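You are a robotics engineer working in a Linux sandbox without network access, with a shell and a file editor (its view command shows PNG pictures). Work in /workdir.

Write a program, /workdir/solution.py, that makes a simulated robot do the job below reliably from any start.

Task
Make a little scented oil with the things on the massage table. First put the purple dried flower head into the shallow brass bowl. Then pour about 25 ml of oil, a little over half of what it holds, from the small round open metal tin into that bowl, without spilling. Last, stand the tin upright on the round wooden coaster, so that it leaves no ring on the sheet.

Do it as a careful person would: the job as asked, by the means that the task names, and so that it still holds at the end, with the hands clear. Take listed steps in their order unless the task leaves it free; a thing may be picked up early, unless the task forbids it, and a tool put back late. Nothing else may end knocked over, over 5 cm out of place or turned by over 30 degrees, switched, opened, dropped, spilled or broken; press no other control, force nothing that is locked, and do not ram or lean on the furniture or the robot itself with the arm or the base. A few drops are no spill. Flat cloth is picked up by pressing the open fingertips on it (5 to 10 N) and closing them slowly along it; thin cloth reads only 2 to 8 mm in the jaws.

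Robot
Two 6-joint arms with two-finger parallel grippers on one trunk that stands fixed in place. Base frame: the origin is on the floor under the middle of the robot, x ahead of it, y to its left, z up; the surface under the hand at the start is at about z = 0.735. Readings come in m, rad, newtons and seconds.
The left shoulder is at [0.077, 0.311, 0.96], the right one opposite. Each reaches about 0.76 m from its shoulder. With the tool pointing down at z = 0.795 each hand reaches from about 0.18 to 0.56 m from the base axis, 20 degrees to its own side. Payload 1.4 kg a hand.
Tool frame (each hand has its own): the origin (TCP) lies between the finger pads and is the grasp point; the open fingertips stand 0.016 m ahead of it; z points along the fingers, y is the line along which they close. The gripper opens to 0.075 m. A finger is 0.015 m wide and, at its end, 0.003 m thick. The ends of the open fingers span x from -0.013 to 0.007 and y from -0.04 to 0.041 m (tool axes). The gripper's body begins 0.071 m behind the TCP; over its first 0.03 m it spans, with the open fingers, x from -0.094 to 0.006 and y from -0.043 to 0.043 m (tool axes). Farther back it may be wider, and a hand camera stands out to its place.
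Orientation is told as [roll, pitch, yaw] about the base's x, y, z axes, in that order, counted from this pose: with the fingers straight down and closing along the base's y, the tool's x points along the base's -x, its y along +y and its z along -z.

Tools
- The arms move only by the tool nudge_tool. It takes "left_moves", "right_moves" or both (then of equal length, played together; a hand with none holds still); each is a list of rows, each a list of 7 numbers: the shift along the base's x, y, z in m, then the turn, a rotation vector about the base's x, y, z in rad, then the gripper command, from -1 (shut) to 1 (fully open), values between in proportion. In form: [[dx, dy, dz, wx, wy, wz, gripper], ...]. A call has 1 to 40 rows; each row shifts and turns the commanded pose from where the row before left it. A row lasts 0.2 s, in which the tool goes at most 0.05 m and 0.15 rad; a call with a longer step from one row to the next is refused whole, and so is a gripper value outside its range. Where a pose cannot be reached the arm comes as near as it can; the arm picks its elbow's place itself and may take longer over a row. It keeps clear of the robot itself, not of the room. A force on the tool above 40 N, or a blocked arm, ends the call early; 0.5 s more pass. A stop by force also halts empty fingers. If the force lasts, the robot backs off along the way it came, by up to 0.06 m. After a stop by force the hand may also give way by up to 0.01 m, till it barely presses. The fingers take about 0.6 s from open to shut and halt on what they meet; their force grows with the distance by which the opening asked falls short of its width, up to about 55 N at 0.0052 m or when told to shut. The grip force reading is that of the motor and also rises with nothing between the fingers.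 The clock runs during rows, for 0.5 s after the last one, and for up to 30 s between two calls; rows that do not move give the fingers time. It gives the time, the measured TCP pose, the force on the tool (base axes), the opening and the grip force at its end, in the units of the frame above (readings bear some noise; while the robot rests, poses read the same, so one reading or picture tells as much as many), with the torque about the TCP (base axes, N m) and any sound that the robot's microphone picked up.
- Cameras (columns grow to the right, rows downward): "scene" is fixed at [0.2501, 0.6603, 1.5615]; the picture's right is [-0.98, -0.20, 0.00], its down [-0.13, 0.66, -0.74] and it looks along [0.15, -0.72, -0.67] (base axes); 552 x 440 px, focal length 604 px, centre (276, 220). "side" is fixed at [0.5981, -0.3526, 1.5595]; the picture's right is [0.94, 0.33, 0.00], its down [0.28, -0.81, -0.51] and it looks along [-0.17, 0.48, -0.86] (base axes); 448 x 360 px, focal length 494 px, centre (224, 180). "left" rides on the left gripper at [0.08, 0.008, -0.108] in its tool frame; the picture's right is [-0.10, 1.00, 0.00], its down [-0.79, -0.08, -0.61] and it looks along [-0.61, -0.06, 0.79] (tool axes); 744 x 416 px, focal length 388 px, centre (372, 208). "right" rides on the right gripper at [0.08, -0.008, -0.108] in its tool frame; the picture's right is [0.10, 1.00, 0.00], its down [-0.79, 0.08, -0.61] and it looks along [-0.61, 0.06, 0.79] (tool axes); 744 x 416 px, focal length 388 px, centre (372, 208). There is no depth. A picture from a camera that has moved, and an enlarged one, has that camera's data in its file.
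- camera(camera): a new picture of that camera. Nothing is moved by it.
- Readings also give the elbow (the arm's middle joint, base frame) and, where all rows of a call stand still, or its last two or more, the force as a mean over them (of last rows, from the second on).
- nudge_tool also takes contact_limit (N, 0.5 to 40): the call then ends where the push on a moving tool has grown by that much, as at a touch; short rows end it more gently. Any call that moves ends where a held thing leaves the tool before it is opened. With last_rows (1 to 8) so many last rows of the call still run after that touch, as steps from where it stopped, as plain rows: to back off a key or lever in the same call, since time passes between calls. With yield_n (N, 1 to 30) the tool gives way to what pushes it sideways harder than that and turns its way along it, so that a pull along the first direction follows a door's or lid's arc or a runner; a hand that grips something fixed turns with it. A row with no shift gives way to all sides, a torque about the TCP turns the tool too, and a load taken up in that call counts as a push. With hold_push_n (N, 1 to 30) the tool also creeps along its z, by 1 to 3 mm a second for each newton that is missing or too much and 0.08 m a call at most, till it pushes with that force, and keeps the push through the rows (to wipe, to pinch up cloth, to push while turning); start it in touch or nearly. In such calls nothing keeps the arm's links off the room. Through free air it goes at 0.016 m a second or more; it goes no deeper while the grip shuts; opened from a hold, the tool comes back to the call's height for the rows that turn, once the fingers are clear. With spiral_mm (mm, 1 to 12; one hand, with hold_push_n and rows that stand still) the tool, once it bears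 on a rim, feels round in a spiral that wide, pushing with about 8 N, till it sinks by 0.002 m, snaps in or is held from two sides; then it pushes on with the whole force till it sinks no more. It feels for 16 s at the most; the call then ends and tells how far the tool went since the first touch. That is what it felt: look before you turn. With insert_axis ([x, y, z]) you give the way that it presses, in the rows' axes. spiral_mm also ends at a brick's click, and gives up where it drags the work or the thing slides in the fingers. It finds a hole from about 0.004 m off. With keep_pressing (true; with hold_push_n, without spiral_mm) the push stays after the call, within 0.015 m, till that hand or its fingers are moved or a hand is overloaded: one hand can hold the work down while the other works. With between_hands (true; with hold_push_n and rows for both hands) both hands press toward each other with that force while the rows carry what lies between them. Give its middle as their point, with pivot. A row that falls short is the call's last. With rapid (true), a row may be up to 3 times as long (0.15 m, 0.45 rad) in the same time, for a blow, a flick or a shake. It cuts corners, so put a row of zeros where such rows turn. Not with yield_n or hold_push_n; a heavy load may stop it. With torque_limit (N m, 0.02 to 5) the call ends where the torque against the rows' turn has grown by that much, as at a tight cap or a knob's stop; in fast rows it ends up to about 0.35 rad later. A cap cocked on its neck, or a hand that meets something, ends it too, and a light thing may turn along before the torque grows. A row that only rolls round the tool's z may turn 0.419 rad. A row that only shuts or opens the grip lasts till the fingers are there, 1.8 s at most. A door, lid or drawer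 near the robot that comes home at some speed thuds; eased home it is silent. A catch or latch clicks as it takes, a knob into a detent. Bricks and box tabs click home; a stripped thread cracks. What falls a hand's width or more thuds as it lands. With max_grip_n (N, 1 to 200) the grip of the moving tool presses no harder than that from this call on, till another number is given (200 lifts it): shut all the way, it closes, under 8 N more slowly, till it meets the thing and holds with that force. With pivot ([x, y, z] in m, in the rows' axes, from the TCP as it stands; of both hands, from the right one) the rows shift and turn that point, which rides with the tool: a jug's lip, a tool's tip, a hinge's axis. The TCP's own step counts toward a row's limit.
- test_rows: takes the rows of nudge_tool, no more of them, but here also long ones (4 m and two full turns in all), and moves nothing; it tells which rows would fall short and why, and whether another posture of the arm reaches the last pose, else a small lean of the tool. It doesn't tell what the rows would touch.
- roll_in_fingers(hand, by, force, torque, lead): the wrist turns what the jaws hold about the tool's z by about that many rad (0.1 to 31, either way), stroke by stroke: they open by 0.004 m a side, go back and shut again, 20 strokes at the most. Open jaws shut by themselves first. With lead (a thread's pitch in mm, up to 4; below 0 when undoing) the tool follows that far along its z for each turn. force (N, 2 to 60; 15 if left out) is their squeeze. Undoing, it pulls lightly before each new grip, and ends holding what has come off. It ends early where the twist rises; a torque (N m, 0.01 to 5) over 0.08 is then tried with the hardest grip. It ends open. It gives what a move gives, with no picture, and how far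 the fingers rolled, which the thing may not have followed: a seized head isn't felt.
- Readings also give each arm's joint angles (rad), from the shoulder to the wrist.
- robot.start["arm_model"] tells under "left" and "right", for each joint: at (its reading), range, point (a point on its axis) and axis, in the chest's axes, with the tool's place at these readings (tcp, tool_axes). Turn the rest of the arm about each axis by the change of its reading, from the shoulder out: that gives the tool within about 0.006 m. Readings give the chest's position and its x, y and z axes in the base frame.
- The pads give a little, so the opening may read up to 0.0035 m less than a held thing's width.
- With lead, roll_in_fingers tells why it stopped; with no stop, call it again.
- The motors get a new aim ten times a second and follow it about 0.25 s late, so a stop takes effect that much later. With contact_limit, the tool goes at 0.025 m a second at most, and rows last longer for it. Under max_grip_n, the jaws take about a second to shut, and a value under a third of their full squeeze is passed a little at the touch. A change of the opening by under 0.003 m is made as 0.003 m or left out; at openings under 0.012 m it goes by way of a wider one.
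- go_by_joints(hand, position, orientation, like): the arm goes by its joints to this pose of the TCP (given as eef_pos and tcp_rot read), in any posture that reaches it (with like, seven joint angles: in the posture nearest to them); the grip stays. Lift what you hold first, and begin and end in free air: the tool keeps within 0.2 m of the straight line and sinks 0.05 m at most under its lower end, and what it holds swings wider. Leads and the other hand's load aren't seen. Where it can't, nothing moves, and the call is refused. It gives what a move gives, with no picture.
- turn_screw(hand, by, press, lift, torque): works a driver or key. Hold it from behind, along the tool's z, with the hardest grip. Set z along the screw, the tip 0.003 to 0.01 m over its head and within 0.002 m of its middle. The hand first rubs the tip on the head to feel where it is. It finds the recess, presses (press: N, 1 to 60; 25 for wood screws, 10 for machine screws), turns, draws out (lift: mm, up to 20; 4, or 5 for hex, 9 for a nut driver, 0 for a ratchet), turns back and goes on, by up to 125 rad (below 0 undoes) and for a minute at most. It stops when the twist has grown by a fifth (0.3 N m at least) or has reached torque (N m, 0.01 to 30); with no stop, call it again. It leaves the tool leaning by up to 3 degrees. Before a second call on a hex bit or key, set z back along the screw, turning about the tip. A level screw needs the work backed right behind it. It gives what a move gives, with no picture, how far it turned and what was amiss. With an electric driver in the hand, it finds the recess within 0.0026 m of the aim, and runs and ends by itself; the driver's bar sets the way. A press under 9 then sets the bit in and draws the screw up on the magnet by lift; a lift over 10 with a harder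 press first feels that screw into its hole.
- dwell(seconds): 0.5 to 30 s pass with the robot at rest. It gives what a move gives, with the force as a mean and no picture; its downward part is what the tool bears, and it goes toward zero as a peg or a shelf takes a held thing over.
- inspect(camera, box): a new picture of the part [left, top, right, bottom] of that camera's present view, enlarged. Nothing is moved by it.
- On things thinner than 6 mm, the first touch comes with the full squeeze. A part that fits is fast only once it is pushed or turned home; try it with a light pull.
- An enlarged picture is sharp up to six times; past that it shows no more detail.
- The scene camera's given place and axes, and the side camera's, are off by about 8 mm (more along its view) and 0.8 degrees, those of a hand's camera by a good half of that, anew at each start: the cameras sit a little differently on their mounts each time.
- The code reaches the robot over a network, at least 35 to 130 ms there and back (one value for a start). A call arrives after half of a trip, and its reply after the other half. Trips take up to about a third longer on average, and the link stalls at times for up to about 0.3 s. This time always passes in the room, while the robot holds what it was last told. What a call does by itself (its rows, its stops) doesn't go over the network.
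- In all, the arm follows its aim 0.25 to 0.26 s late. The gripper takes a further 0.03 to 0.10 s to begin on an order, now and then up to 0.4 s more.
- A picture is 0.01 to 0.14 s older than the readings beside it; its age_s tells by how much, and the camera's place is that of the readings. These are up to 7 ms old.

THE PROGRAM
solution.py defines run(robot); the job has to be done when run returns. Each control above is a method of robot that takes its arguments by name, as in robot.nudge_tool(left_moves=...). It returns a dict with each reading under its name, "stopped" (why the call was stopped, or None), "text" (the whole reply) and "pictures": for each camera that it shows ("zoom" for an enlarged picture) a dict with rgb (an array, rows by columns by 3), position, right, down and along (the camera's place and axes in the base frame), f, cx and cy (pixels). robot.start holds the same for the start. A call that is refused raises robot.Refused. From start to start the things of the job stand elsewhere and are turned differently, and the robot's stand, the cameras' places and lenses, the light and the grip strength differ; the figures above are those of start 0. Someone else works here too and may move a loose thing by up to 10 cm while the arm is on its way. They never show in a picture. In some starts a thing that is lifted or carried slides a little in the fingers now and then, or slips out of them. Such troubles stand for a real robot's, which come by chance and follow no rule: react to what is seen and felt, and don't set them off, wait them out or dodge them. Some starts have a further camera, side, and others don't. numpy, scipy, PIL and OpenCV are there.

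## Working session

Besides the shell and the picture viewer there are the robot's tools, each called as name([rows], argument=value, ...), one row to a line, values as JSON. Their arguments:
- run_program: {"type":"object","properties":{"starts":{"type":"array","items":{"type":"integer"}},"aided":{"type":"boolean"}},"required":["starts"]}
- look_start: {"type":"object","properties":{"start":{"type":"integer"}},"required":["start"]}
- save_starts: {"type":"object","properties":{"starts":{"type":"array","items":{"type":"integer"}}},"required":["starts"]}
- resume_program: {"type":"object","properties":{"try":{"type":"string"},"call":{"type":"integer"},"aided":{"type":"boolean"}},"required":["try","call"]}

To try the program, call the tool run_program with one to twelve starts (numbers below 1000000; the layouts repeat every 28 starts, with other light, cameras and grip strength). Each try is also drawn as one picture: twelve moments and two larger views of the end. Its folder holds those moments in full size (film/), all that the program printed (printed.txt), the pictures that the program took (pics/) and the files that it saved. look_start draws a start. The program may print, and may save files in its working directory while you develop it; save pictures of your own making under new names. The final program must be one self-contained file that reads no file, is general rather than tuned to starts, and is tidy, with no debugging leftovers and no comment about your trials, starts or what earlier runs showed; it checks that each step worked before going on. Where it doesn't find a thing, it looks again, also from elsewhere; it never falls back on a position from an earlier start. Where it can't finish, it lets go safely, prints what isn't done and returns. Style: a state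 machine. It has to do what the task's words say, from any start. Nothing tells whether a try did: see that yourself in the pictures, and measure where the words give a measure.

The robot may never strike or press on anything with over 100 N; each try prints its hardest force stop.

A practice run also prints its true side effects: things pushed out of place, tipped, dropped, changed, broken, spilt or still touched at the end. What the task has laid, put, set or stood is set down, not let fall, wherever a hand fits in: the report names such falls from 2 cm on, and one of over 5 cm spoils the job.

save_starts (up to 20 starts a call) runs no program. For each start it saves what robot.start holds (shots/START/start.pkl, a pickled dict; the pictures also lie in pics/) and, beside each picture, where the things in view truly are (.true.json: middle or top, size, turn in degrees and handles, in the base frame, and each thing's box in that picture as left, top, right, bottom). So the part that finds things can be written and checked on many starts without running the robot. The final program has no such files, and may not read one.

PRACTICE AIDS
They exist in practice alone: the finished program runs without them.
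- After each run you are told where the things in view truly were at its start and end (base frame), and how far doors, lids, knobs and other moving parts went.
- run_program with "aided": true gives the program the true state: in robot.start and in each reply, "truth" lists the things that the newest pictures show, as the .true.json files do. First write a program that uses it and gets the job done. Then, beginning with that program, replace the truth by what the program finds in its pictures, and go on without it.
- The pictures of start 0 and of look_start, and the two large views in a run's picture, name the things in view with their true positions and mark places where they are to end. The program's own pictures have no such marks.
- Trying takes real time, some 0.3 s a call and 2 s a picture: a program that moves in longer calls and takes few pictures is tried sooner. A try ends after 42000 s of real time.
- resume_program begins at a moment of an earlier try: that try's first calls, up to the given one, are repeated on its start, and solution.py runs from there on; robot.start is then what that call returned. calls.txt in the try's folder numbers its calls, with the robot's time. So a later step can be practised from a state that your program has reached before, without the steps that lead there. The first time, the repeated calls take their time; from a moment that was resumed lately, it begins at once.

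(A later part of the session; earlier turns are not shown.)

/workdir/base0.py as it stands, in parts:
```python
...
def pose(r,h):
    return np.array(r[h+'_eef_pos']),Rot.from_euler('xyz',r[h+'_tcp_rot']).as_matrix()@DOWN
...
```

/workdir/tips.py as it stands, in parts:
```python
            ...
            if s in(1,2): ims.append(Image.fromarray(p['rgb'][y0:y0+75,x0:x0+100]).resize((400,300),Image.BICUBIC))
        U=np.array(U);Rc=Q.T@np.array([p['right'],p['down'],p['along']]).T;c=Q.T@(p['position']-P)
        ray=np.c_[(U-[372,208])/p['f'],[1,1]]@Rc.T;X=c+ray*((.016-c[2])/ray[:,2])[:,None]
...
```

View /workdir/m1.png

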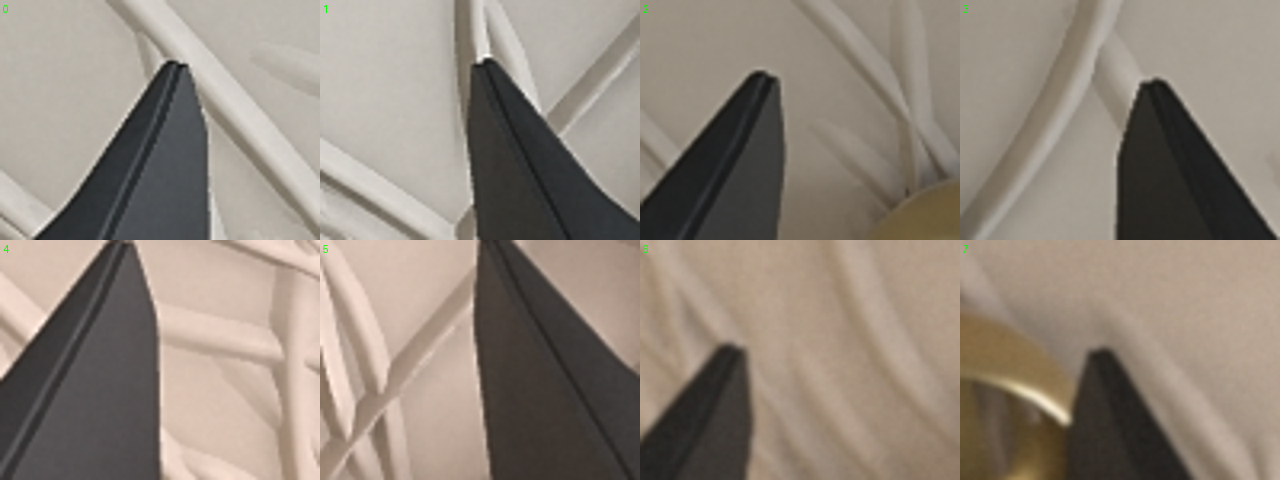

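```bash
mkdir -p /workdir/src && cd /workdir && cat > src/a_geom.py <<'E'
"""Scented oil: flower head into the brass bowl, 25 ml of oil after it, tin onto the coaster.

The arms' readings are a few degrees off, more than an open tin forgives, so every picture
also refines a model of those errors, and all poses below are true poses in the base frame.
"""
from collections import namedtuple

import cv2
import numpy as np
from scipy.optimize import brentq
from scipy.spatial.transform import Rotation

POUR_ML = 25.0
SHEET_Z = 0.735
TRAVEL_HEIGHT = 0.115
FULL_OPENING = 0.075
HANDS = ("left", "right")
UP = np.array([0.0, 0.0, 1.0])

TIN_OUTER, TIN_INNER, TIN_HEIGHT, TIN_DEPTH = 0.0298, 0.0273, 0.026, 0.0235
BOWL_FLOOR = 0.004

# A round thing: its extent, the height of its reference point over the sheet, the outline of
# its coloured part as (radius, height) about that point, and how uncertain that outline is.
Shape = namedtuple("Shape", "radius height middle outline roughness")
SHAPES = {
    "flower": Shape(0.013, 0.020, 0.010,
                    ((.005, -.0102), (.010, -.0075), (.0126, -.003),
                     (.0126, .003), (.010, .0075), (.005, .0102)), 0.0008),
    "bowl": Shape(0.060, 0.052, 0.026,
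                  ((.036, -.026), (.050, -.020), (.0562, -.010),
                   (.0594, .004), (.0592, .016), (.0565, .026)), 0.0006),
    "coaster": Shape(0.031, 0.018, 0.009, ((.0306, -.008), (.0306, .0088)), 0.0005),
    "tin": Shape(0.030, TIN_HEIGHT, TIN_HEIGHT / 2, ((.025, .009),), 0.003),
    "stone": Shape(0.021, 0.022, 0.011, ((.010, -.008), (.017, .0), (.010, .010)), 0.003),
}
NEEDED = ("flower", "bowl", "tin", "coaster")


# ---------------------------------------------------------------- geometry

FINGERS_DOWN = np.diag([-1.0, 1.0, -1.0])


def unit(v):
    return v / np.linalg.norm(v, axis=-1, keepdims=True)


def turn(vector):
    """Rotation matrices for rotation vectors."""
    vector = np.asarray(vector, float)
    return Rotation.from_rotvec(vector.reshape(-1, 3)).as_matrix().reshape(vector.shape + (3,))


def turn_about(axis, angle):
    return turn(np.multiply.outer(angle, np.eye(3)[axis]))


def turn_vector(matrix):
    return Rotation.from_matrix(matrix).as_rotvec()


def apply(matrix, vector):
    return (matrix @ np.asarray(vector, float)[..., None])[..., 0]


def angle_between(a, b):
    return np.arctan2(np.linalg.norm(np.cross(a, b), axis=-1), np.sum(a * b, axis=-1))


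def aligning(a, b):
    """The least rotation that takes the unit vector a to b."""
    return turn(np.cross(a, b) / np.sinc(angle_between(a, b) / np.pi))


def level_vector(yaw):
    return np.stack([np.cos(yaw), np.sin(yaw), np.zeros_like(yaw)], axis=-1)


def tool_axes(yaw, lean):
    """Jaws level, fingers leaning out of the vertical toward the heading yaw."""
    return turn_about(2, yaw) @ turn_about(1, -np.asarray(lean)) @ FINGERS_DOWN


def heading(axes):
    return np.arctan2(-axes[..., 0, 1], axes[..., 1, 1])


def grid(*values):
    return [g.ravel() for g in np.meshgrid(*values, indexing="ij")]


class Linkage:
    """Closed-form kinematics of one arm; angles count as on the right arm."""

    AXES = ((2, 1), (1, 1), (1, 1), (1, 1), (0, -1), (2, -1))
    ZERO = np.array([0, 0, np.pi / 2, np.pi / 2, np.pi / 2, 0])
    LINKS = np.array([[.02, 0, 0], [0, 0, .264], [.245, 0, .06], [0, 0, -.074], [0, 0, 0],
                      [-.044, 0, -.1663]])
    STRETCHED = np.arctan2(.06, .245)
    LOW = np.array([-2.58, -1.53, STRETCHED + 0.1, -1.53, 0.04, -2.05])
    HIGH = np.array([2.58, 2.05, 3.05, 1.52, 3.10, 2.05])
    MASSES = np.array([0, 1.0, 0.9, 0.45, 0, 1.1])

    def __init__(self, hand, start):
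        self.mirror = 1 if hand == "right" else -1
        foot = start["arm_model"][hand]["point"][0]
        self.base = np.array(start["chest position"]) + [foot[0], foot[1], 0]

    def angles(self, reading):
        signs = np.array([self.mirror, 1, 1, 1, self.mirror, self.mirror])
        return self.ZERO + signs * (np.delete(reading, 2) - self.ZERO)

    def azimuth(self, point):
        return np.arctan2(point[..., 1] - self.base[1], point[..., 0] - self.base[0])

    def forward(self, q):
        """TCP, tool axes, and the point and axis of every joint."""
        point, frame, points, axes = self.base, np.eye(3), [], []
        for (axis, sign), angle, link in zip(self.AXES, q - self.ZERO, self.LINKS):
            points.append(point)
            axes.append(sign * frame[:, axis])
            frame = frame @ turn_about(axis, sign * angle)
            point = point + frame @ link
        return point, frame @ FINGERS_DOWN, np.array(points), np.array(axes)

    def inverse(self, tcp, axes):
        """Joint angles for tool poses; out of reach the arm comes out stretched."""
        frame = axes @ FINGERS_DOWN
        wrist = tcp - apply(frame, self.LINKS[5])
        yaw = self.azimuth(wrist)
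        back = turn_about(2, -yaw)
        m, w = back @ frame, apply(back, wrist - self.base) - self.LINKS[0]
        pitch = np.arctan2(m[..., 0, 2], m[..., 2, 2])
        w = w - apply(turn_about(1, pitch), self.LINKS[3])
        upper, fore = np.linalg.norm(self.LINKS[1:3], axis=1)
        cosine = (np.sum(w * w, axis=-1) - upper ** 2 - fore ** 2) / (2 * upper * fore)
        bend = np.arccos(np.clip(cosine, -1, 1))
        shoulder = (np.arctan2(w[..., 0], w[..., 2])
                    - np.arctan2(fore * np.sin(bend), upper + fore * np.cos(bend)))
        elbow = bend + self.STRETCHED
        return np.stack([yaw, shoulder, elbow, pitch - shoulder - elbow + np.pi,
                         np.pi / 2 + np.arcsin(np.clip(m[..., 1, 2], -1, 1)),
                         -np.arctan2(m[..., 1, 0], m[..., 1, 1])], axis=-1)

    def margin(self, tcp, axes):
        """How far the nearest joint is from its end, in rad."""
        q = self.inverse(tcp, axes)
        return np.minimum(q - self.LOW, self.HIGH - q).min(axis=-1)

    def gravity_torque(self, q):
        tcp, _, points, axes = self.forward(q)
        centres = (points + np.vstack([points[1:], tcp])) / 2
        moments = [self.MASSES[j:] @ (centres[j:] - points[j]) for j in range(6)]
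        return np.sum(np.cross(moments, -9.81 * UP) * axes, axis=1)


def finger_points(opening, side):
    """Points on the edges of one wedge-shaped finger, in the tool frame."""
    s, back, outer = grid(np.linspace(0, 1, 7), (0, 1), (0, 1))
    return np.stack([0.007 - back * (0.012 + 0.03 * s + 0.04 * s ** 3),
                     side * (opening / 2 + outer * (0.003 + 0.03 * s)),
                     0.016 - 0.08 * s], axis=1)


def hand_parts(opening):
    """The convex parts of a hand as point sets in the tool frame."""
    boxes = [((-.094, -.044, .006), (-.05, 0, .05), (-.064, -.1)),
             ((-.11, -.015), (-.035, .035), (-.1, -.24)),
             ((.0, .025, .05, .075), (-.012, .012), (-.112, -.128)),
             ((.075, .099), (-.02, 0, .02), (-.106, -.126))]
    return ([finger_points(opening, side) for side in (-1, 1)]
            + [np.stack(grid(*box), axis=1) for box in boxes])


E
cat > src/b_vision.py <<'E'
# ---------------------------------------------------------------- pictures

Blob = namedtuple("Blob", "hull place fullness")


class View:
    """One picture. place and axes are the best estimate of where its camera truly was."""

    def __init__(self, camera, picture, joints=None):
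        self.camera, self.joints = camera, joints
        self.f = picture["f"]
        self.centre = np.array([picture["cx"], picture["cy"]]) - 0.5
        self.size = np.array(picture["rgb"].shape[1::-1])
        u, _, v = np.linalg.svd(np.stack([picture[k] for k in ("right", "down", "along")], 1))
        self.place = self.read_place = np.array(picture["position"], float)
        self.axes = self.read_axes = u @ v
        self.hidden = np.zeros(picture["rgb"].shape[:2], np.uint8)
        self.colour = self._against_sheet(picture["rgb"])

    def _against_sheet(self, rgb):
        """Log redness, yellowness and lightness, each counted from those of the sheet."""
        r, g, b = cv2.split(np.log(cv2.GaussianBlur(rgb.astype(np.float32), (0, 0), 0.8) + 4))
        colour = cv2.merge([r - g, g - b, g])
        pixels = np.stack(grid(np.arange(0, self.size[0], 4), np.arange(0, self.size[1], 4)), 1)
        samples = colour[pixels[:, 1], pixels[:, 0]]
        pale = (np.abs(samples[:, :2] - 0.06) < 0.17).all(axis=1)
        near = np.linalg.norm((self.on_plane(pixels, SHEET_Z)[:, :2] - [.5, 0]) / [.35, .7], axis=1)
        for chosen in (pale & (near < 1) & (samples[:, 2] > 4.3), pale):
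            if chosen.sum() > 200:
                samples = samples[chosen]
                break
        lit = samples[:, 2] > np.percentile(samples[:, 2], 90) - 0.45
        return colour - np.median(samples[lit], axis=0)

    def pixel(self, local):
        return self.centre + self.f * local[..., :2] / np.maximum(local[..., 2:], 1e-3)

    def local(self, points):
        return (points - self.place) @ self.axes

    def project(self, points):
        return self.pixel(self.local(points))

    def on_plane(self, pixels, z):
        flat = (pixels - self.centre) / self.f
        rays = np.concatenate([flat, np.ones_like(flat[..., :1])], axis=-1) @ self.axes.T
        return self.place + rays * (z - self.place[2]) / np.minimum(rays[..., 2:], -1e-3)

    def shows(self, pixels, border=2):
        """Whether pixels lie in the picture and are not covered by the robot."""
        inside = ((pixels >= border) & (pixels < self.size - 1 - border)).all(axis=-1)
        return inside & (sample(self.hidden, pixels) == 0)

    def hide(self, points):
        local = self.local(points)
        local = local[local[:, 2] > 0.02]
        if len(local) > 2:
            cv2.fillConvexPoly(self.hidden, cv2.convexHull(self.pixel(local).astype(np.int32)), 1)


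def sample(image, pixels):
    """Image values at pixels given in an array of any shape."""
    flat = pixels.reshape(-1, 2).astype(np.float32)
    rows = np.resize(flat, (len(flat) // 1024 + 1, 1024, 2))
    values = cv2.remap(image, rows, None, cv2.INTER_LINEAR, borderMode=cv2.BORDER_REPLICATE)
    return values.reshape((-1,) + image.shape[2:])[:len(flat)].reshape(
        pixels.shape[:-1] + image.shape[2:])


def coloured_like(kind, colour):
    red, yellow, light = np.moveaxis(colour, -1, 0)
    if kind == "flower":
        return (red - yellow > 0.2) & (yellow < -0.04) & (red > 0.04)
    if kind == "coaster":
        return (red - 0.45 * yellow > 0.045) & (red + yellow > 0.17) & (red - yellow < 0.13)
    if kind == "bowl":
        return (yellow > 0.13) & (red - 0.45 * yellow < 0.02)
    if kind == "tin":
        return (yellow - red > 0.16) & (red - 0.45 * yellow < -0.04)
    if kind == "stone":
        return (red + 0.06 * light < -0.035) & (light > -0.2) & (yellow < 0.02)
    return (np.abs(red) < 0.12) & (np.abs(yellow) < 0.12) & (light > -0.7)


def outline_points(kind):
    around = level_vector(np.linspace(0, 2 * np.pi, 24, endpoint=False))
    return np.vstack([radius * around + height * UP for radius, height in SHAPES[kind].outline])


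def hull_area(pixels):
    return cv2.contourArea(cv2.convexHull(pixels.astype(np.float32)))


def patches(view, kind):
    """Convex outlines of the compact patches that have the thing's colour."""
    mask = coloured_like(kind, view.colour).astype(np.uint8)
    mask = cv2.morphologyEx(mask, cv2.MORPH_OPEN, np.ones((3, 3), np.uint8))
    contours, _ = cv2.findContours(mask, cv2.RETR_LIST, cv2.CHAIN_APPROX_SIMPLE)
    return [cv2.convexHull(c)[:, 0].astype(float) for c in contours
            if -cv2.contourArea(c, oriented=True) > max(20, 0.6 * hull_area(c))]


def find_blobs(view, kind, z):
    """Patches with the thing's colour and size that lie on the sheet, the best one first."""
    shape, blobs = SHAPES[kind], []
    for hull in patches(view, kind):
        place = view.on_plane((hull.min(axis=0) + hull.max(axis=0)) / 2, z)
        if not (0.12 < place[0] < 0.9 and abs(place[1]) < 0.75):
            continue
        model = outline_points(kind)
        expected = view.project(place + model)
        fullness = hull_area(hull) / max(hull_area(expected), 1)
        length = np.max(np.ptp(hull, axis=0) / np.ptp(expected, axis=0))
        around = view.project(place + model * (shape.radius + 0.02) / model[:, 0].max())
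        around = cv2.convexHull(around.astype(np.float32))[:, 0]
        around = around[view.shows(around)]
        if (0.35 < fullness < 1.6 and length < 1.45 and len(around) > 7
                and coloured_like("sheet", sample(view.colour, around)).mean() > 0.5):
            blobs.append(Blob(hull, place, fullness))
    return sorted(blobs, key=lambda blob: abs(np.log(blob.fullness)))


def fit_outline(view, kind, hull, guess, backdrops=("sheet",)):
    """A thing's middle in camera axes, with its covariance, from the free tangents of its patch."""
    directions = level_vector(np.linspace(0, 2 * np.pi, 48, endpoint=False))[:, :2]
    reach = directions @ hull.T
    touch = hull[reach.argmax(axis=1)]
    behind = sample(view.colour, touch + 4 * directions)
    free = np.any([coloured_like(name, behind) for name in backdrops], axis=0)
    free &= view.shows(touch + directions)
    if free.sum() < 18:
        return None
    offsets = (reach.max(axis=1) + 0.3 - directions @ view.centre) / view.f
    normals = unit(np.column_stack([directions, -offsets]))[free]
    support = (normals @ (outline_points(kind) @ view.axes).T).max(axis=1)
    start = view.local(guess)
    noise = np.hypot(SHAPES[kind].roughness, 0.7 * start[2] / view.f)
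    design = np.column_stack([normals, np.ones(len(normals))]) / noise
    misses = -(normals @ start + support) / noise
    prior = np.diag(1 / np.array([0.1, 0.1, 0.1, noise]) ** 2)
    weights = np.ones(len(normals))
    for scale in (8, 4, 2, 1.5, 1.5, 1.5):
        covariance = np.linalg.inv(design.T * (weights / 6) @ design + prior)
        step = covariance @ design.T @ (weights / 6 * misses)
        weights = 1 / (1 + ((misses - design @ step) / scale) ** 2) ** 2
    if (weights > 0.3).sum() < max(16, 0.65 * len(weights)):
        return None
    return start + step[:3], covariance[:3, :3]


def find_fingertips(lightest, expected):
    """Pixels of the two open fingertips in the lightest of several pictures of a hand camera."""
    tips = []
    for column, row in expected.astype(int):
        left, top = column - 70, row - 70
        part = cv2.resize(np.exp(lightest[top:top + 140, left:left + 140]), None, fx=4, fy=4,
                          interpolation=cv2.INTER_CUBIC)
        dark = part < (np.percentile(part, 2) + np.percentile(part, 60)) / 2
        count, labels, stats, _ = cv2.connectedComponentsWithStats(dark.astype(np.uint8))
        rooted = [i for i in range(1, count) if stats[i, 1] > 0 and (labels[-1] == i).any()]
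        if not rooted:
            return None
        finger = max(rooted, key=lambda i: stats[i, 4])
        end = stats[finger, 1]
        across = np.nonzero(labels[end:end + 16] == finger)[1].mean() + 0.5
        tips.append([left + across / 4 - 0.5, top + end / 4 - 0.5])
    span = np.diff(tips, axis=0)[0] - np.diff(expected, axis=0)[0]
    return np.array(tips) if abs(span[0]) < 60 and abs(span[1]) < 10 else None


E
cat > src/d_world.py <<'E'
# ---------------------------------------------------------------- what is where

Sighting = namedtuple("Sighting", "view kind slot local covariance")
FINGERTIPS = np.array([[0.006, -0.0395, 0.0155], [0.006, 0.0395, 0.0155]])


def cross_matrix(v):
    return np.cross(np.eye(3), v)


class World:
    """Least-squares estimate of the things' places and of the errors of arms and cameras."""

    def __init__(self, linkages, cameras):
        self.linkages = linkages
        self.prior, self.spread, self.state = np.zeros(0), np.zeros(0), np.zeros(0)
        self.covariance = np.zeros((0, 0))
        self.sheet = self._unknowns([SHEET_Z], [0.003])
        self.offsets = {h: self._unknowns(np.zeros(6), np.radians([.7, 1, 1.2, 2.5, 2.2, 3.5]))
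                        for h in HANDS}
        self.sag = {h: self._unknowns(np.radians([0, .05, .1, .45, .5, 0]),
                                      np.radians([.01, .05, .1, .25, .5, .5])) for h in HANDS}
        self.mounts = {c: self._unknowns(np.zeros(6), (0.55 if c in HANDS else 1.0)
                                         * np.array([.008, .008, .016, .012, .012, .012]))
                       for c in cameras}
        self.slots, self.sightings, self.fingertips = {}, [], {}

    def _unknowns(self, mean, spread):
        slot = slice(len(self.state), len(self.state) + len(mean))
        self.prior, self.state = np.append(self.prior, mean), np.append(self.state, mean)
        self.spread = np.append(self.spread, spread)
        self.covariance = np.pad(self.covariance, (0, len(mean)))
        self.covariance[slot, slot] = np.diag(np.square(spread))
        return slot

    @property
    def sheet_z(self):
        return self.state[self.sheet][0]

    def place(self, kind, slot=None):
        return np.append(self.state[slot or self.slots[kind]], self.sheet_z + SHAPES[kind].middle)

    def knows(self, kind):
        return kind in self.slots

    def forget(self, kind):
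        self.slots.pop(kind, None)

    def expect(self, kind, place):
        self.slots[kind] = self._unknowns(place[:2], [0.1, 0.1])

    def joint_error(self, hand, q):
        torque = self.linkages[hand].gravity_torque(q)
        return self.state[self.offsets[hand]] + self.state[self.sag[hand]] * torque

    def camera_pose(self, camera, joints, place, axes):
        """True place and axes of a camera, and how its shift and turn vary with the unknowns."""
        slope = np.zeros((6, len(self.state)))
        if camera in HANDS:
            linkage = self.linkages[camera]
            read_tcp, read_tool, _, _ = linkage.forward(joints)
            tcp, tool, points, hinges = linkage.forward(joints + self.joint_error(camera, joints))
            place, axes = tcp + tool @ read_tool.T @ (place - read_tcp), tool @ read_tool.T @ axes
            motion = np.hstack([np.cross(hinges, place - points), hinges]).T
            slope[:, self.offsets[camera]] = motion
            slope[:, self.sag[camera]] = motion * linkage.gravity_torque(joints)
        mount = self.state[self.mounts[camera]]
        slope[:, self.mounts[camera]] = np.kron(np.eye(2), axes)
        return place + axes @ mount[:3], axes @ turn(mount[3:]), slope

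    def correct(self, view):
        view.place, view.axes, slope = self.camera_pose(view.camera, view.joints,
                                                        view.read_place, view.read_axes)
        return slope

    def sight_slope(self, kind, slot, place, axes, camera_slope):
        """How a thing's position in camera axes varies with the unknowns."""
        slope = cross_matrix(self.place(kind, slot) - place) @ camera_slope[3:] - camera_slope[:3]
        slope[:2, slot] += np.eye(2)
        slope[2, self.sheet] += 1
        return axes.T @ slope

    def add(self, view, kind, local, covariance):
        """Takes in one sighting; a thing that is not where it was gets a new place."""
        play = np.hypot(0.0006, 0.0015 * local[2]) if view.camera in HANDS else 0.0004
        covariance = covariance + play ** 2 * np.eye(3)
        before = self.slots.get(kind)
        if not before or self._surprise(view, kind, local, covariance) > 5:
            self.expect(kind, view.place + view.axes @ local)
            if self._surprise(view, kind, local, covariance) > 4:
                self.forget(kind)
                if before:
                    self.slots[kind] = before
                return False
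        self.sightings.append(Sighting(view, kind, self.slots[kind], local, covariance))
        self.solve()
        return True

    def _surprise(self, view, kind, local, covariance):
        camera_slope = self.correct(view)
        slope = self.sight_slope(kind, self.slots[kind], view.place, view.axes, camera_slope)
        miss = local - view.local(self.place(kind))
        return np.sqrt(miss @ np.linalg.solve(covariance + slope @ self.covariance @ slope.T, miss))

    def _equations(self):
        """Slope, miss and covariance of every measurement."""
        slopes = {view: self.correct(view) for view in {s.view for s in self.sightings}}
        for view, kind, slot, local, covariance in self.sightings:
            yield (self.sight_slope(kind, slot, view.place, view.axes, slopes[view]),
                   local - view.local(self.place(kind, slot)), covariance)
        for hand, tips in self.fingertips.items():
            mount = self.state[self.mounts[hand]]
            for nominal, seen in zip(*tips):
                tip = (nominal - mount[:3]) @ turn(mount[3:])
                flatten = np.column_stack([np.eye(2), -tip[:2] / tip[2]]) / tip[2]
                slope = np.zeros((2, len(self.state)))
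                slope[:, self.mounts[hand]] = flatten @ np.hstack([-np.eye(3), cross_matrix(tip)])
                yield slope, seen - tip[:2] / tip[2], 0.002 ** 2 * np.eye(2)

    def solve(self):
        for tolerance in (100, 3):
            information = np.diag(self.spread ** -2)
            pull = information @ (self.prior - self.state)
            for slope, miss, covariance in self._equations():
                weight = np.linalg.inv(covariance)
                weight /= np.sqrt(1 + miss @ weight @ miss / tolerance ** 2)
                information += slope.T @ weight @ slope
                pull += slope.T @ weight @ miss
            self.covariance = np.linalg.inv(information)
            self.state = self.state + self.covariance @ pull


E
cat src/a_geom.py src/b_vision.py src/d_world.py > sol.py
cat > t1.py <<'E'
from sol import *
import pickle,json,base0
np.set_printoptions(precision=2,suppress=True,linewidth=200)
NAMES={'dried flower head':'flower','singing bowl':'bowl','empty balm tin':'tin','wooden coaster':'coaster','howlite stone':'stone'}
if __name__=='__main__':
  for s in range(18):
    d=pickle.load(open(f'shots/{s}/start.pkl','rb'))
    for h in HANDS:
        L=Linkage(h,d);q=L.angles(d[h+'_joint angles']);p,R,_,_=L.forward(q);P,Q=base0.pose(d,h)
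        assert np.abs(p-P).max()<.001 and np.abs(R-Q).max()<.004 and np.abs(L.inverse(p,R)-q).max()<1e-6,(s,h,p-P,R-Q)
    line=f'{s}'
    for c,p in d['pictures'].items():
        T={NAMES[t['name']]:t for t in json.load(open(f'shots/{s}/pics/000_{c}.true.json'))['things'] if t['name'] in NAMES}
        v=View(c,p);line+=f' |{c[:2]}'
        for k in SHAPES:
            B=find_blobs(v,k,.735+SHAPES[k].middle)
            if not B and 'box' in T.get(k,{}) and c not in HANDS: line+=f' {k}:MISS'
            for b in B:
                e=np.linalg.norm(b.place-T[k]['centre']) if k in T else 0
                if e>.06: line+=f' {k}:FALSE{b.place[:2]}{b.fullness:.1f}'
                else: line+=f' {k[0]}{b.fullness:.1f}'+('' if k=='tin' or fit_outline(v,k,b.hull,b.place) else 'x')
    print(line)
E
python3 t1.py
```

```text
0 |sc f0.9 b0.5 c1.0 t0.8 s1.4 |ri b0.9 c0.8 t0.8 |le f1.1 c0.6 |si f0.8 b1.0 c1.0 t1.0 s1.1 s0.6
1 |sc f0.9 b1.0 bowl:FALSE[ 0.49 -0.7 ]0.5 c0.9 t0.6 s1.4 |ri f1.2 b1.1 c1.1 |le f1.1 c0.8 s1.3 |si f0.5 b1.0 c0.9 t0.9 s1.0 s0.8 s0.6
2 |sc f0.9 b0.9 c0.9 t0.6 s1.4 |ri f1.0 b1.0 c0.9 s0.8 |le f1.0 c0.8 |si f0.8 b1.0 c1.0 t1.0 s1.1
3 |sc f0.8 b1.0 c1.0 t1.0 s1.1 |ri f1.3 b0.8 c0.9 s1.3 |le b1.0 c0.9 |si f0.9 b0.9 bowl:FALSE[ 0.66 -0.63]0.5 c1.0 t0.8 s1.3
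4 |sc f1.1 b1.0 c1.0 t0.9 s1.2 |ri f1.1 b1.0 c0.6 t1.1 stone:FALSE[0.47 0.32]0.9 |le f1.0 b1.0 c1.0 t0.9 s1.2 |si f0.8 b1.0 bowl:FALSE[0.13 0.64]0.4 bowl:FALSE[ 0.19 -0.28]0.4 c1.0 t0.9 s1.1
5 |sc f1.0 b0.9 c1.0 t0.7 s1.3 |ri f1.0 b0.9 c0.9 t1.0 s1.2 |le f1.1 c0.6 s1.5 |si f0.9 b0.9 c0.9 t1.0 s1.0 stone:FALSE[ 0.2  -0.09]0.4
6 |sc f1.0 bowl:MISS c1.0 tin:MISS |ri bowl:FALSE[0.86 0.55]0.8 bowl:FALSE[0.55 0.14]0.5 c1.1 t1.1 |le f0.5 b0.8 s0.6 s0.5 s0.5 s0.4 |si f1.0 b1.0 c1.0 t0.9 s0.4
7 |sc f0.8 b0.9 c0.9 t0.7 s1.3 |ri f1.1 b1.0 c1.1 s1.1 |le f1.0 s1.5 |si f0.9 b1.0 c1.0 t0.8 s1.2
8 |sc f0.8 b1.0 c0.9 t1.0 s1.2 stone:FALSE[0.21 0.54]0.7 |ri b1.0 c1.0 t0.5 s0.6x |le f1.1 b1.0 t1.0 s1.3 |si f1.0 b0.9 c0.9 t0.6 s1.1
9 |sc f0.8 b0.9 c0.9 t0.8 s1.0 |ri f1.0 b1.0 c1.0 t0.8 s1.4 |le f1.1 b1.0 tin:FALSE[ 0.52 -0.42]0.8 tin:FALSE[ 0.43 -0.1 ]0.4 s1.3 |si f1.0 b1.0 c0.9 coaster:FALSE[ 0.71 -0.68]0.4 tin:MISS s1.3
10 |sc f0.8 b1.0 c1.0 t1.0 s1.1 |ri b1.0 c1.0 s1.1 |le f1.2 b1.0 t1.0 stone:FALSE[0.45 0.37]0.4 |si f0.8 b0.9 c0.8 t0.5 s1.4
11 |sc f1.0 b1.0 c0.9 t0.7 s1.4 |ri f0.5 b0.8 s0.4 |le s1.5 |si f0.8 b1.0 c1.0 t1.0 s1.1
12 |sc f0.8 b1.0 c1.0 t0.9 s1.2 |ri b1.1 c1.0 t1.0 stone:FALSE[0.59 0.43]1.4 |le f1.1 b1.0 t0.9 s0.9 |si f0.9 b0.9 c1.0 t0.8 s0.6
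13 |sc f0.7 b1.0 c1.0 t1.0 s1.1 |ri b0.6 c0.4 t1.0 s0.9 |le f1.0 b0.4 s1.2 |si f0.7 b1.0 c0.9 t0.8 s1.0
14 |sc f1.0 b0.9 bowl:FALSE[ 0.37 -0.55]0.4 c0.8 t0.6 s1.3 |ri f1.1 b1.1 c1.1 coaster:FALSE[ 0.47 -0.6 ]0.7 t1.1 |le f1.0 b1.0 t0.4 s1.1 |si f0.7 b1.0 c1.0 t0.9 s1.2
15 |sc f0.9 b1.0 c1.0 t1.0 s1.2 |ri f0.9 b0.9 c0.6 t0.9 s0.9 |le f1.1 b0.9 c0.7 |si f1.0 b0.9 c0.9 t0.8 s1.3
16 |sc f1.0 b1.0 c1.1 t1.1 s1.1 |ri b1.0 c1.0 |le f1.1 b1.0 c0.9 t0.8 s1.2 |si f0.9 b1.0 c1.0 t0.9 s1.1
17 |sc f1.0 b0.9 c0.9 t0.6 s1.3 |ri f1.2 b1.0 c1.0 t0.8 |le f1.1 c1.0 s1.5 |si f0.8 b1.0 c1.0 t0.9 s1.2
```

```bash
cd /workdir && python3 - <<'E'
from sol import *
import pickle
d=pickle.load(open('shots/3/start.pkl','rb'));v=View('scene',d['pictures']['scene'])
print(v.on_plane(np.array([[1158-1104,262],[1474-1104,70],[1429-1104,37.]]),.893))
d=pickle.load(open('shots/6/start.pkl','rb'));v=View('scene',d['pictures']['scene'])
print(v.on_plane(np.array([[1519-1104,557],[1480-1104,514.]]),.893),v.on_plane(np.array([1515-1104,586.]),.84))
E
cat > src/e_arm.py <<'E'
# ---------------------------------------------------------------- arms

class Setback(Exception):
    """A step did not work out; the message says what was seen or felt."""


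def eased(count):
    """Shares of a move at the ends of its rows, with a soft start and stop."""
    s = np.arange(1, count + 1) / count
    return s - np.sin(2 * np.pi * s) / (2 * np.pi)


class Arm:
    """Moves one hand to true poses, making up for reading errors and joint friction."""

    FRICTION = np.array([.004, .009, .006, .005, .005, .005])

    def __init__(self, robot, hand, world, readings):
        self.robot, self.hand, self.world, self.readings = robot, hand, world, readings
        self.linkage = world.linkages[hand]
        self.grip = 1.0
        self._restart_from_reading()

    @property
    def joints(self):
        return self.linkage.angles(self.readings[self.hand + "_joint angles"])

    @property
    def opening(self):
        return self.readings[self.hand + "_grip_width"]

    def read_pose(self):
        rotation = Rotation.from_euler("xyz", self.readings[self.hand + "_tcp_rot"])
        return np.array(self.readings[self.hand + "_eef_pos"]), rotation.as_matrix() @ FINGERS_DOWN

    def posture(self, joints=None):
        joints = self.joints if joints is None else joints
        return self.linkage.forward(joints + self.world.joint_error(self.hand, joints))

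    def pose(self):
        return self.posture()[:2]

    def aim(self):
        return self.posture(self.aimed_joints)[:2]

    def _restart_from_reading(self):
        self.command, self.aimed_joints, self.trim = self.read_pose(), self.joints, np.zeros(6)

    def _row(self):
        """The row that takes the command to the aimed joints plus their trim."""
        tcp, axes, _, _ = self.linkage.forward(
            np.clip(self.aimed_joints + self.trim, Linkage.LOW, Linkage.HIGH))
        step = np.append(tcp - self.command[0], turn_vector(axes @ self.command[1].T))
        self.command = tcp, axes
        return step.tolist() + [self.grip]

    def _send(self, rows, **options):
        try:
            reply = self.robot.nudge_tool(**{self.hand + "_moves": rows}, **options)
        except self.robot.Refused as refusal:
            self._restart_from_reading()
            raise Setback(f"a move was refused: {refusal}") from refusal
        self.readings.update(reply)
        short = [f"{key}: {reply[key]}" for key in reply if "out of reach" in key]
        if reply["stopped"] or short:
            self._restart_from_reading()
            raise Setback(f"the {self.hand} arm stopped: {reply['stopped'] or short[0]}")

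    def follow(self, poses):
        """Goes through true poses, one row each."""
        rows = []
        for tcp, axes in poses:
            joints = self.linkage.inverse(tcp, axes)
            joints = joints - self.world.joint_error(self.hand, joints)
            change, self.aimed_joints = joints - self.aimed_joints, joints
            self.trim += ((self.FRICTION * np.sign(change) - self.trim)
                          * np.minimum(1, np.abs(change) / 0.03))
            rows.append(self._row())
        self._send(rows)

    def move(self, tcp, axes, speed=0.09, keep_high=False):
        """Swings round the shoulder to a pose; a tilt that both ends share is kept throughout."""
        def polar(point, frame):
            azimuth, yaw = self.linkage.azimuth(point), heading(frame)
            aside = (yaw - azimuth + np.pi) % (2 * np.pi) - np.pi
            radius = np.linalg.norm((point - self.linkage.base)[:2])
            return np.array([radius, azimuth, point[2], azimuth + aside]), turn_about(2, -yaw) @ frame

        origin = self.aim()
        (first, tilt), (last, last_tilt) = polar(*origin), polar(tcp, axes)
        tipping = turn_vector(last_tilt @ tilt.T)
        length = max(np.linalg.norm(tcp - origin[0]),
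                     0.3 * np.hypot(np.linalg.norm(tipping), last[3] - first[3]))
        count = int(np.ceil(length / speed / 0.2)) + 4
        legs = int(np.ceil(count / 40))
        for leg in range(legs):
            poses = []
            for s in (leg + eased(count // legs)) / legs:
                radius, azimuth, z, yaw = first + s * (last - first)
                z += keep_high * abs(last[2] - first[2]) * s * (1 - s)
                point = self.linkage.base + radius * level_vector(azimuth)
                poses.append((np.append(point[:2], z), turn_about(2, yaw) @ turn(s * tipping) @ tilt))
            self.follow(poses)

    def settle(self, tolerance=0.0012):
        """Leans the command against the joints' friction until the hand is at its aim."""
        for _ in range(8):
            (tcp, axes), (wanted_tcp, wanted_axes) = self.pose(), self.aim()
            if (np.linalg.norm(tcp - wanted_tcp) < tolerance
                    and np.linalg.norm(turn_vector(axes @ wanted_axes.T)) < 6 * tolerance):
                return
            self.trim += 0.8 * np.clip(self.aimed_joints - self.joints, -0.03, 0.03)
            self._send([self._row()])

    def rise(self, z, speed=0.05):
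        tcp, axes = self.aim()
        if tcp[2] < z - 0.003:
            self.move(np.append(tcp[:2], z), axes, speed)

    def travel(self, tcp, axes, speed=0.09):
        """Goes to a pose over the top of everything on the sheet."""
        clear_z = self.world.sheet_z + TRAVEL_HEIGHT
        self.rise(clear_z, speed / 2)
        self.move(np.append(tcp[:2], max(tcp[2], clear_z)), axes, speed, keep_high=True)
        if tcp[2] < clear_z:
            self.move(tcp, axes, speed / 2)

    def park(self):
        yaw = -0.8 * self.linkage.mirror
        tcp = self.linkage.base + 0.25 * level_vector(yaw) + 0.03 * UP
        if np.linalg.norm(self.aim()[0] - tcp) > 0.03:
            self.travel(tcp, tool_axes(yaw, 0.1))

    def set_opening(self, opening, rows=1):
        """Takes the jaws to an opening; more rows do it more gently."""
        openings = np.linspace(self.opening, opening, rows + 1)[1:]
        grips = np.clip(2 * openings / FULL_OPENING - 1, -1, 1).tolist()
        self.grip = grips[-1]
        self._send([[0.0] * 6 + [grip] for grip in grips + grips[-1:]])

    def squeeze(self, force):
        """Shuts the jaws with a bounded force and waits until they stand still."""
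        self.grip = -1.0
        for _ in range(8):
            before = self.opening
            self._send([[0.0] * 6 + [self.grip]] * 3, max_grip_n=force)
            if abs(self.opening - before) < 0.0004:
                return


E
cat src/a_geom.py src/b_vision.py src/d_world.py src/e_arm.py > solution.py; cat >> solution.py <<'E'
import pickle
NAMES={'dried flower head':'flower','singing bowl':'bowl','empty balm tin':'tin','wooden coaster':'coaster','howlite stone':'stone'}
def run(robot):
    np.set_printoptions(precision=1,suppress=True,linewidth=200)
    out=open('dev.txt','w');P=lambda *a:print(*a,file=out,flush=True)
    st=robot.start;rd=dict(st);W=World({h:Linkage(h,st) for h in HANDS},st['pictures']);A={h:Arm(robot,h,W,rd) for h in HANDS};T={};light={};log=[]
    def tr(r): T.update({NAMES[t['name']]:t for t in r.get('truth',[]) if t['name'] in NAMES})
    tr(st);X=lambda k:np.array(T[k]['centre'])
    for k in NEEDED: W.expect(k,X(k))
    def look(c,kinds=('bowl','coaster','flower'),pic=None):
        if pic is None: r=robot.camera(camera=c);tr(r);pic=r['pictures'][c]
        v=View(c,pic,A[c].joints if c in HANDS else None);W.correct(v)
        if c in HANDS and A[c].opening>.074:
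            light[c]=np.maximum(light.get(c,-9),v.colour[...,2]);p,R=A[c].read_pose();n=(p+FINGERTIPS@R.T-v.read_place)@v.read_axes
            t=find_fingertips(light[c],v.pixel(n))
            if t is not None: W.fingertips[c]=(n,(t-v.centre)/v.f)
        for k in kinds:
            for b in find_blobs(v,k,W.place(k)[2]):
                f=np.linalg.norm(b.place-W.place(k))<.12 and fit_outline(v,k,b.hull,b.place)
                if f and W.add(v,k,*f): break
        P(c,len(W.sightings),len(W.state),[(W.place(k)-X(k))*1e3 for k in kinds],np.degrees(W.state[W.offsets[c]]) if c in HANDS else '')
        return v
    def zoom(v,tag,r=.045):
        l=v.local(X('tin'));u=v.pixel(l);e=v.f*r/l[2]
        try: z=robot.inspect(camera=v.camera,box=[int(max(0,u[0]-e)),int(max(0,u[1]-e)),int(min(v.size[0],u[0]+e)),int(min(v.size[1],u[1]+e))])
        except robot.Refused as e: P(e);return
        tr(z);log.append(dict(tag=tag,cam=v.camera,pic=z['pictures']['zoom'],place=v.place,axes=v.axes,truth=T['tin'],tool=A['right'].pose()))
    V={c:look(c,pic=p) for c,p in st['pictures'].items()}
    def calib(a,k):
        for dy,lean,dist,z in((0,.1,.12,.93),(.7,.2,.1,.88),(-.7,.2,.1,.88),(0,.45,.1,.86)):
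            y=a.linkage.azimuth(X(k))+dy;p=X(k)-dist*level_vector(y);p[2]=z;a.travel(p,tool_axes(y,lean));v=look(a.hand)
            if a.hand=='right': zoom(v,'table')
    A['right'].park();a=A['left'];calib(a,'flower')
    f=W.place('flower');y=a.linkage.azimuth(f);R=tool_axes(y,.15);p=f-R@[0,0,.010]
    a.travel(p+.04*UP,R);a.set_opening(.05);look('left');a.settle();a.move(p+.006*UP,R,.03);a.settle();a.move(p,R,.03);a.settle();look('left',());a.squeeze(4);P('flower',a.opening,rd['left_grip_force'],T['flower'])
    a.rise(.85);look('left',());p,R=a.pose();P('in hand',R.T@(X('flower')-p)*1e3,a.opening)
    b=W.place('bowl');y=a.linkage.azimuth(b);R=tool_axes(y,.35);a.travel(np.append(b[:2],.85),R);look('left',('bowl',));b=W.place('bowl')
    p=np.append(b[:2],W.sheet_z+.016)-R@[0,0,.01];a.move(p+.006*UP,R,.03);a.settle();a.move(p,R,.03);a.settle();look('left',());P(T['flower']);a.set_opening(.04,3);a.rise(.85);look('left',());P(T['flower']);a.set_opening(.075);a.park()
    a=A['right'];calib(a,'bowl');t=X('tin');y=a.linkage.azimuth(t)
    for lean,dist,z in((.2,.04,.82),(.3,.06,.81)):
        p=t-dist*level_vector(y);p[2]=z;a.travel(p,tool_axes(y,lean));zoom(look('right',('bowl','coaster')),'table',.036)
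    c=X('coaster');yc=a.linkage.azimuth(c);lean=next((l for l in np.arange(.35,.88,.02) if a.linkage.margin(c+.025*UP,tool_axes(yc,l))>.2),.86);P('lean',lean)
    t=X('tin');R=tool_axes(y,lean);p=t+.006*UP-.004*level_vector(y)
    a.travel(p+.035*UP,R);a.settle();zoom(look('right',()),'hover');a.move(p+.006*UP,R,.02);a.settle();a.move(p,R,.02);a.settle();zoom(look('right',()),'low')
    P(T['tin'],rd['right_contact_force']);a.squeeze(6);a.squeeze(15);zoom(look('right',()),'grip');P('tin',a.opening,rd['right_grip_force'],T['tin'])
    p,R=a.pose();hold=R.T@(X('tin')-p);up=R.T@UP;P('hold',hold*1e3);a.rise(.85,.025)
    b=W.place('bowl');yb=a.linkage.azimuth(b);lip=np.append(b[:2],W.sheet_z+.052+.038);d=level_vector(yb)
    def pp(th):
        R=tool_axes(yb,lean-th);Q=turn(np.cross(UP,d)*th);return lip-Q@(.028*d+.013*UP)-R@hold,R
    a.travel(*pp(0),.05);a.settle()
    o=A['left'];yo=o.linkage.azimuth(b);o.travel(np.append((b-.24*level_vector(yo))[:2],.96),tool_axes(yo,.2));vo=look('left',('coaster',))
    def rep(tag):
        zoom(look('right',()),tag);zoom(vo,tag,.05);zoom(V['scene'],tag,.07);p,R=a.pose();P(tag,rd['time'],round(np.degrees(angle_between(R@up,UP)),2),R.T@(X('tin')-p)*1e3,T['tin']['tilt'],[k for k in rd if k not in st])
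    rep('carry');th=0
    for t1 in (14,18,22,0,26,0,31,0):
        a.follow([pp(np.radians(th+(t1-th)*s)) for s in eased(min(40,8+abs(t1-th)))]);th=t1;robot.dwell(seconds=4);rep(f'tilt{t1}')
    c=W.place('coaster');R=tool_axes(yc,lean);p=c+(.009+.013)*UP-R@hold
    a.travel(p+.012*UP,R,.05);a.settle();rep('over');a.move(p-.001*UP,R,.01);rep('down');P(T['tin']);a.set_opening(.075,4);a.rise(.85)
    p=X('tin')-.12*level_vector(yc);p[2]=.85;a.travel(p,tool_axes(yc,.4));zoom(look('right',()),'end',.036);P(T['tin'],T['coaster']);a.park()
    pickle.dump(log,open('tin.pkl','wb'))
E
```

```text
[[ 0.24329116 -0.43033402  0.893     ]
 [ 0.20489058  0.37179995  0.893     ]
 [ 0.03632682  0.38234637  0.893     ]]
[[0.87534978 0.07630381 0.893     ]
 [0.83790302 0.06033388 0.893     ]] [0.87644097 0.0807313  0.84      ]
```

run_program(starts=[4,9], aided=true)

```text
start 4: the program ran to its end; ended at 276 s after 173 calls; force stops 0; side effects: none; picture: runs/005_start4/film.png
truly, at the start (base frame, m): dried flower head middle [0.359, 0.226, 0.745], turned 51.0 degrees; singing bowl middle [0.383, -0.017, 0.761], turned 162.0 degrees; empty balm tin middle [0.356, -0.191, 0.748], turned -146.0 degrees; wooden coaster middle [0.489, -0.225, 0.744], turned 61.0 degrees; howlite stone middle [0.479, 0.15, 0.746], turned 0.0 degrees
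truly, at the end (base frame, m): dried flower head middle [0.386, -0.019, 0.749], turned 12.0 degrees; singing bowl middle [0.383, -0.017, 0.761], turned 162.0 degrees; empty balm tin middle [0.477, -0.223, 0.766], turned -160.0 degrees; wooden coaster middle [0.489, -0.225, 0.744], turned 61.0 degrees; howlite stone middle [0.479, 0.15, 0.746], turned 0.0 degrees

start 9: the program ran to its end; ended at 291 s after 166 calls; force stops 0; side effects: none; picture: runs/005_start9/film.png
truly, at the start (base frame, m): dried flower head middle [0.394, 0.147, 0.745], turned 150.0 degrees; singing bowl middle [0.39, -0.13, 0.761], turned -52.0 degrees; empty balm tin middle [0.467, -0.39, 0.748], turned 13.0 degrees; wooden coaster middle [0.721, -0.312, 0.744], turned -134.0 degrees; howlite stone middle [0.54, 0.083, 0.746], turned 0.0 degrees
truly, at the end (base frame, m): dried flower head middle [0.39, -0.134, 0.749], turned 112.0 degrees; singing bowl middle [0.39, -0.13, 0.761], turned -52.0 degrees; empty balm tin middle [0.723, -0.314, 0.766], turned 25.0 degrees; wooden coaster middle [0.721, -0.312, 0.744], turned -134.0 degrees; howlite stone middle [0.54, 0.083, 0.746], turned 0.0 degrees
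```

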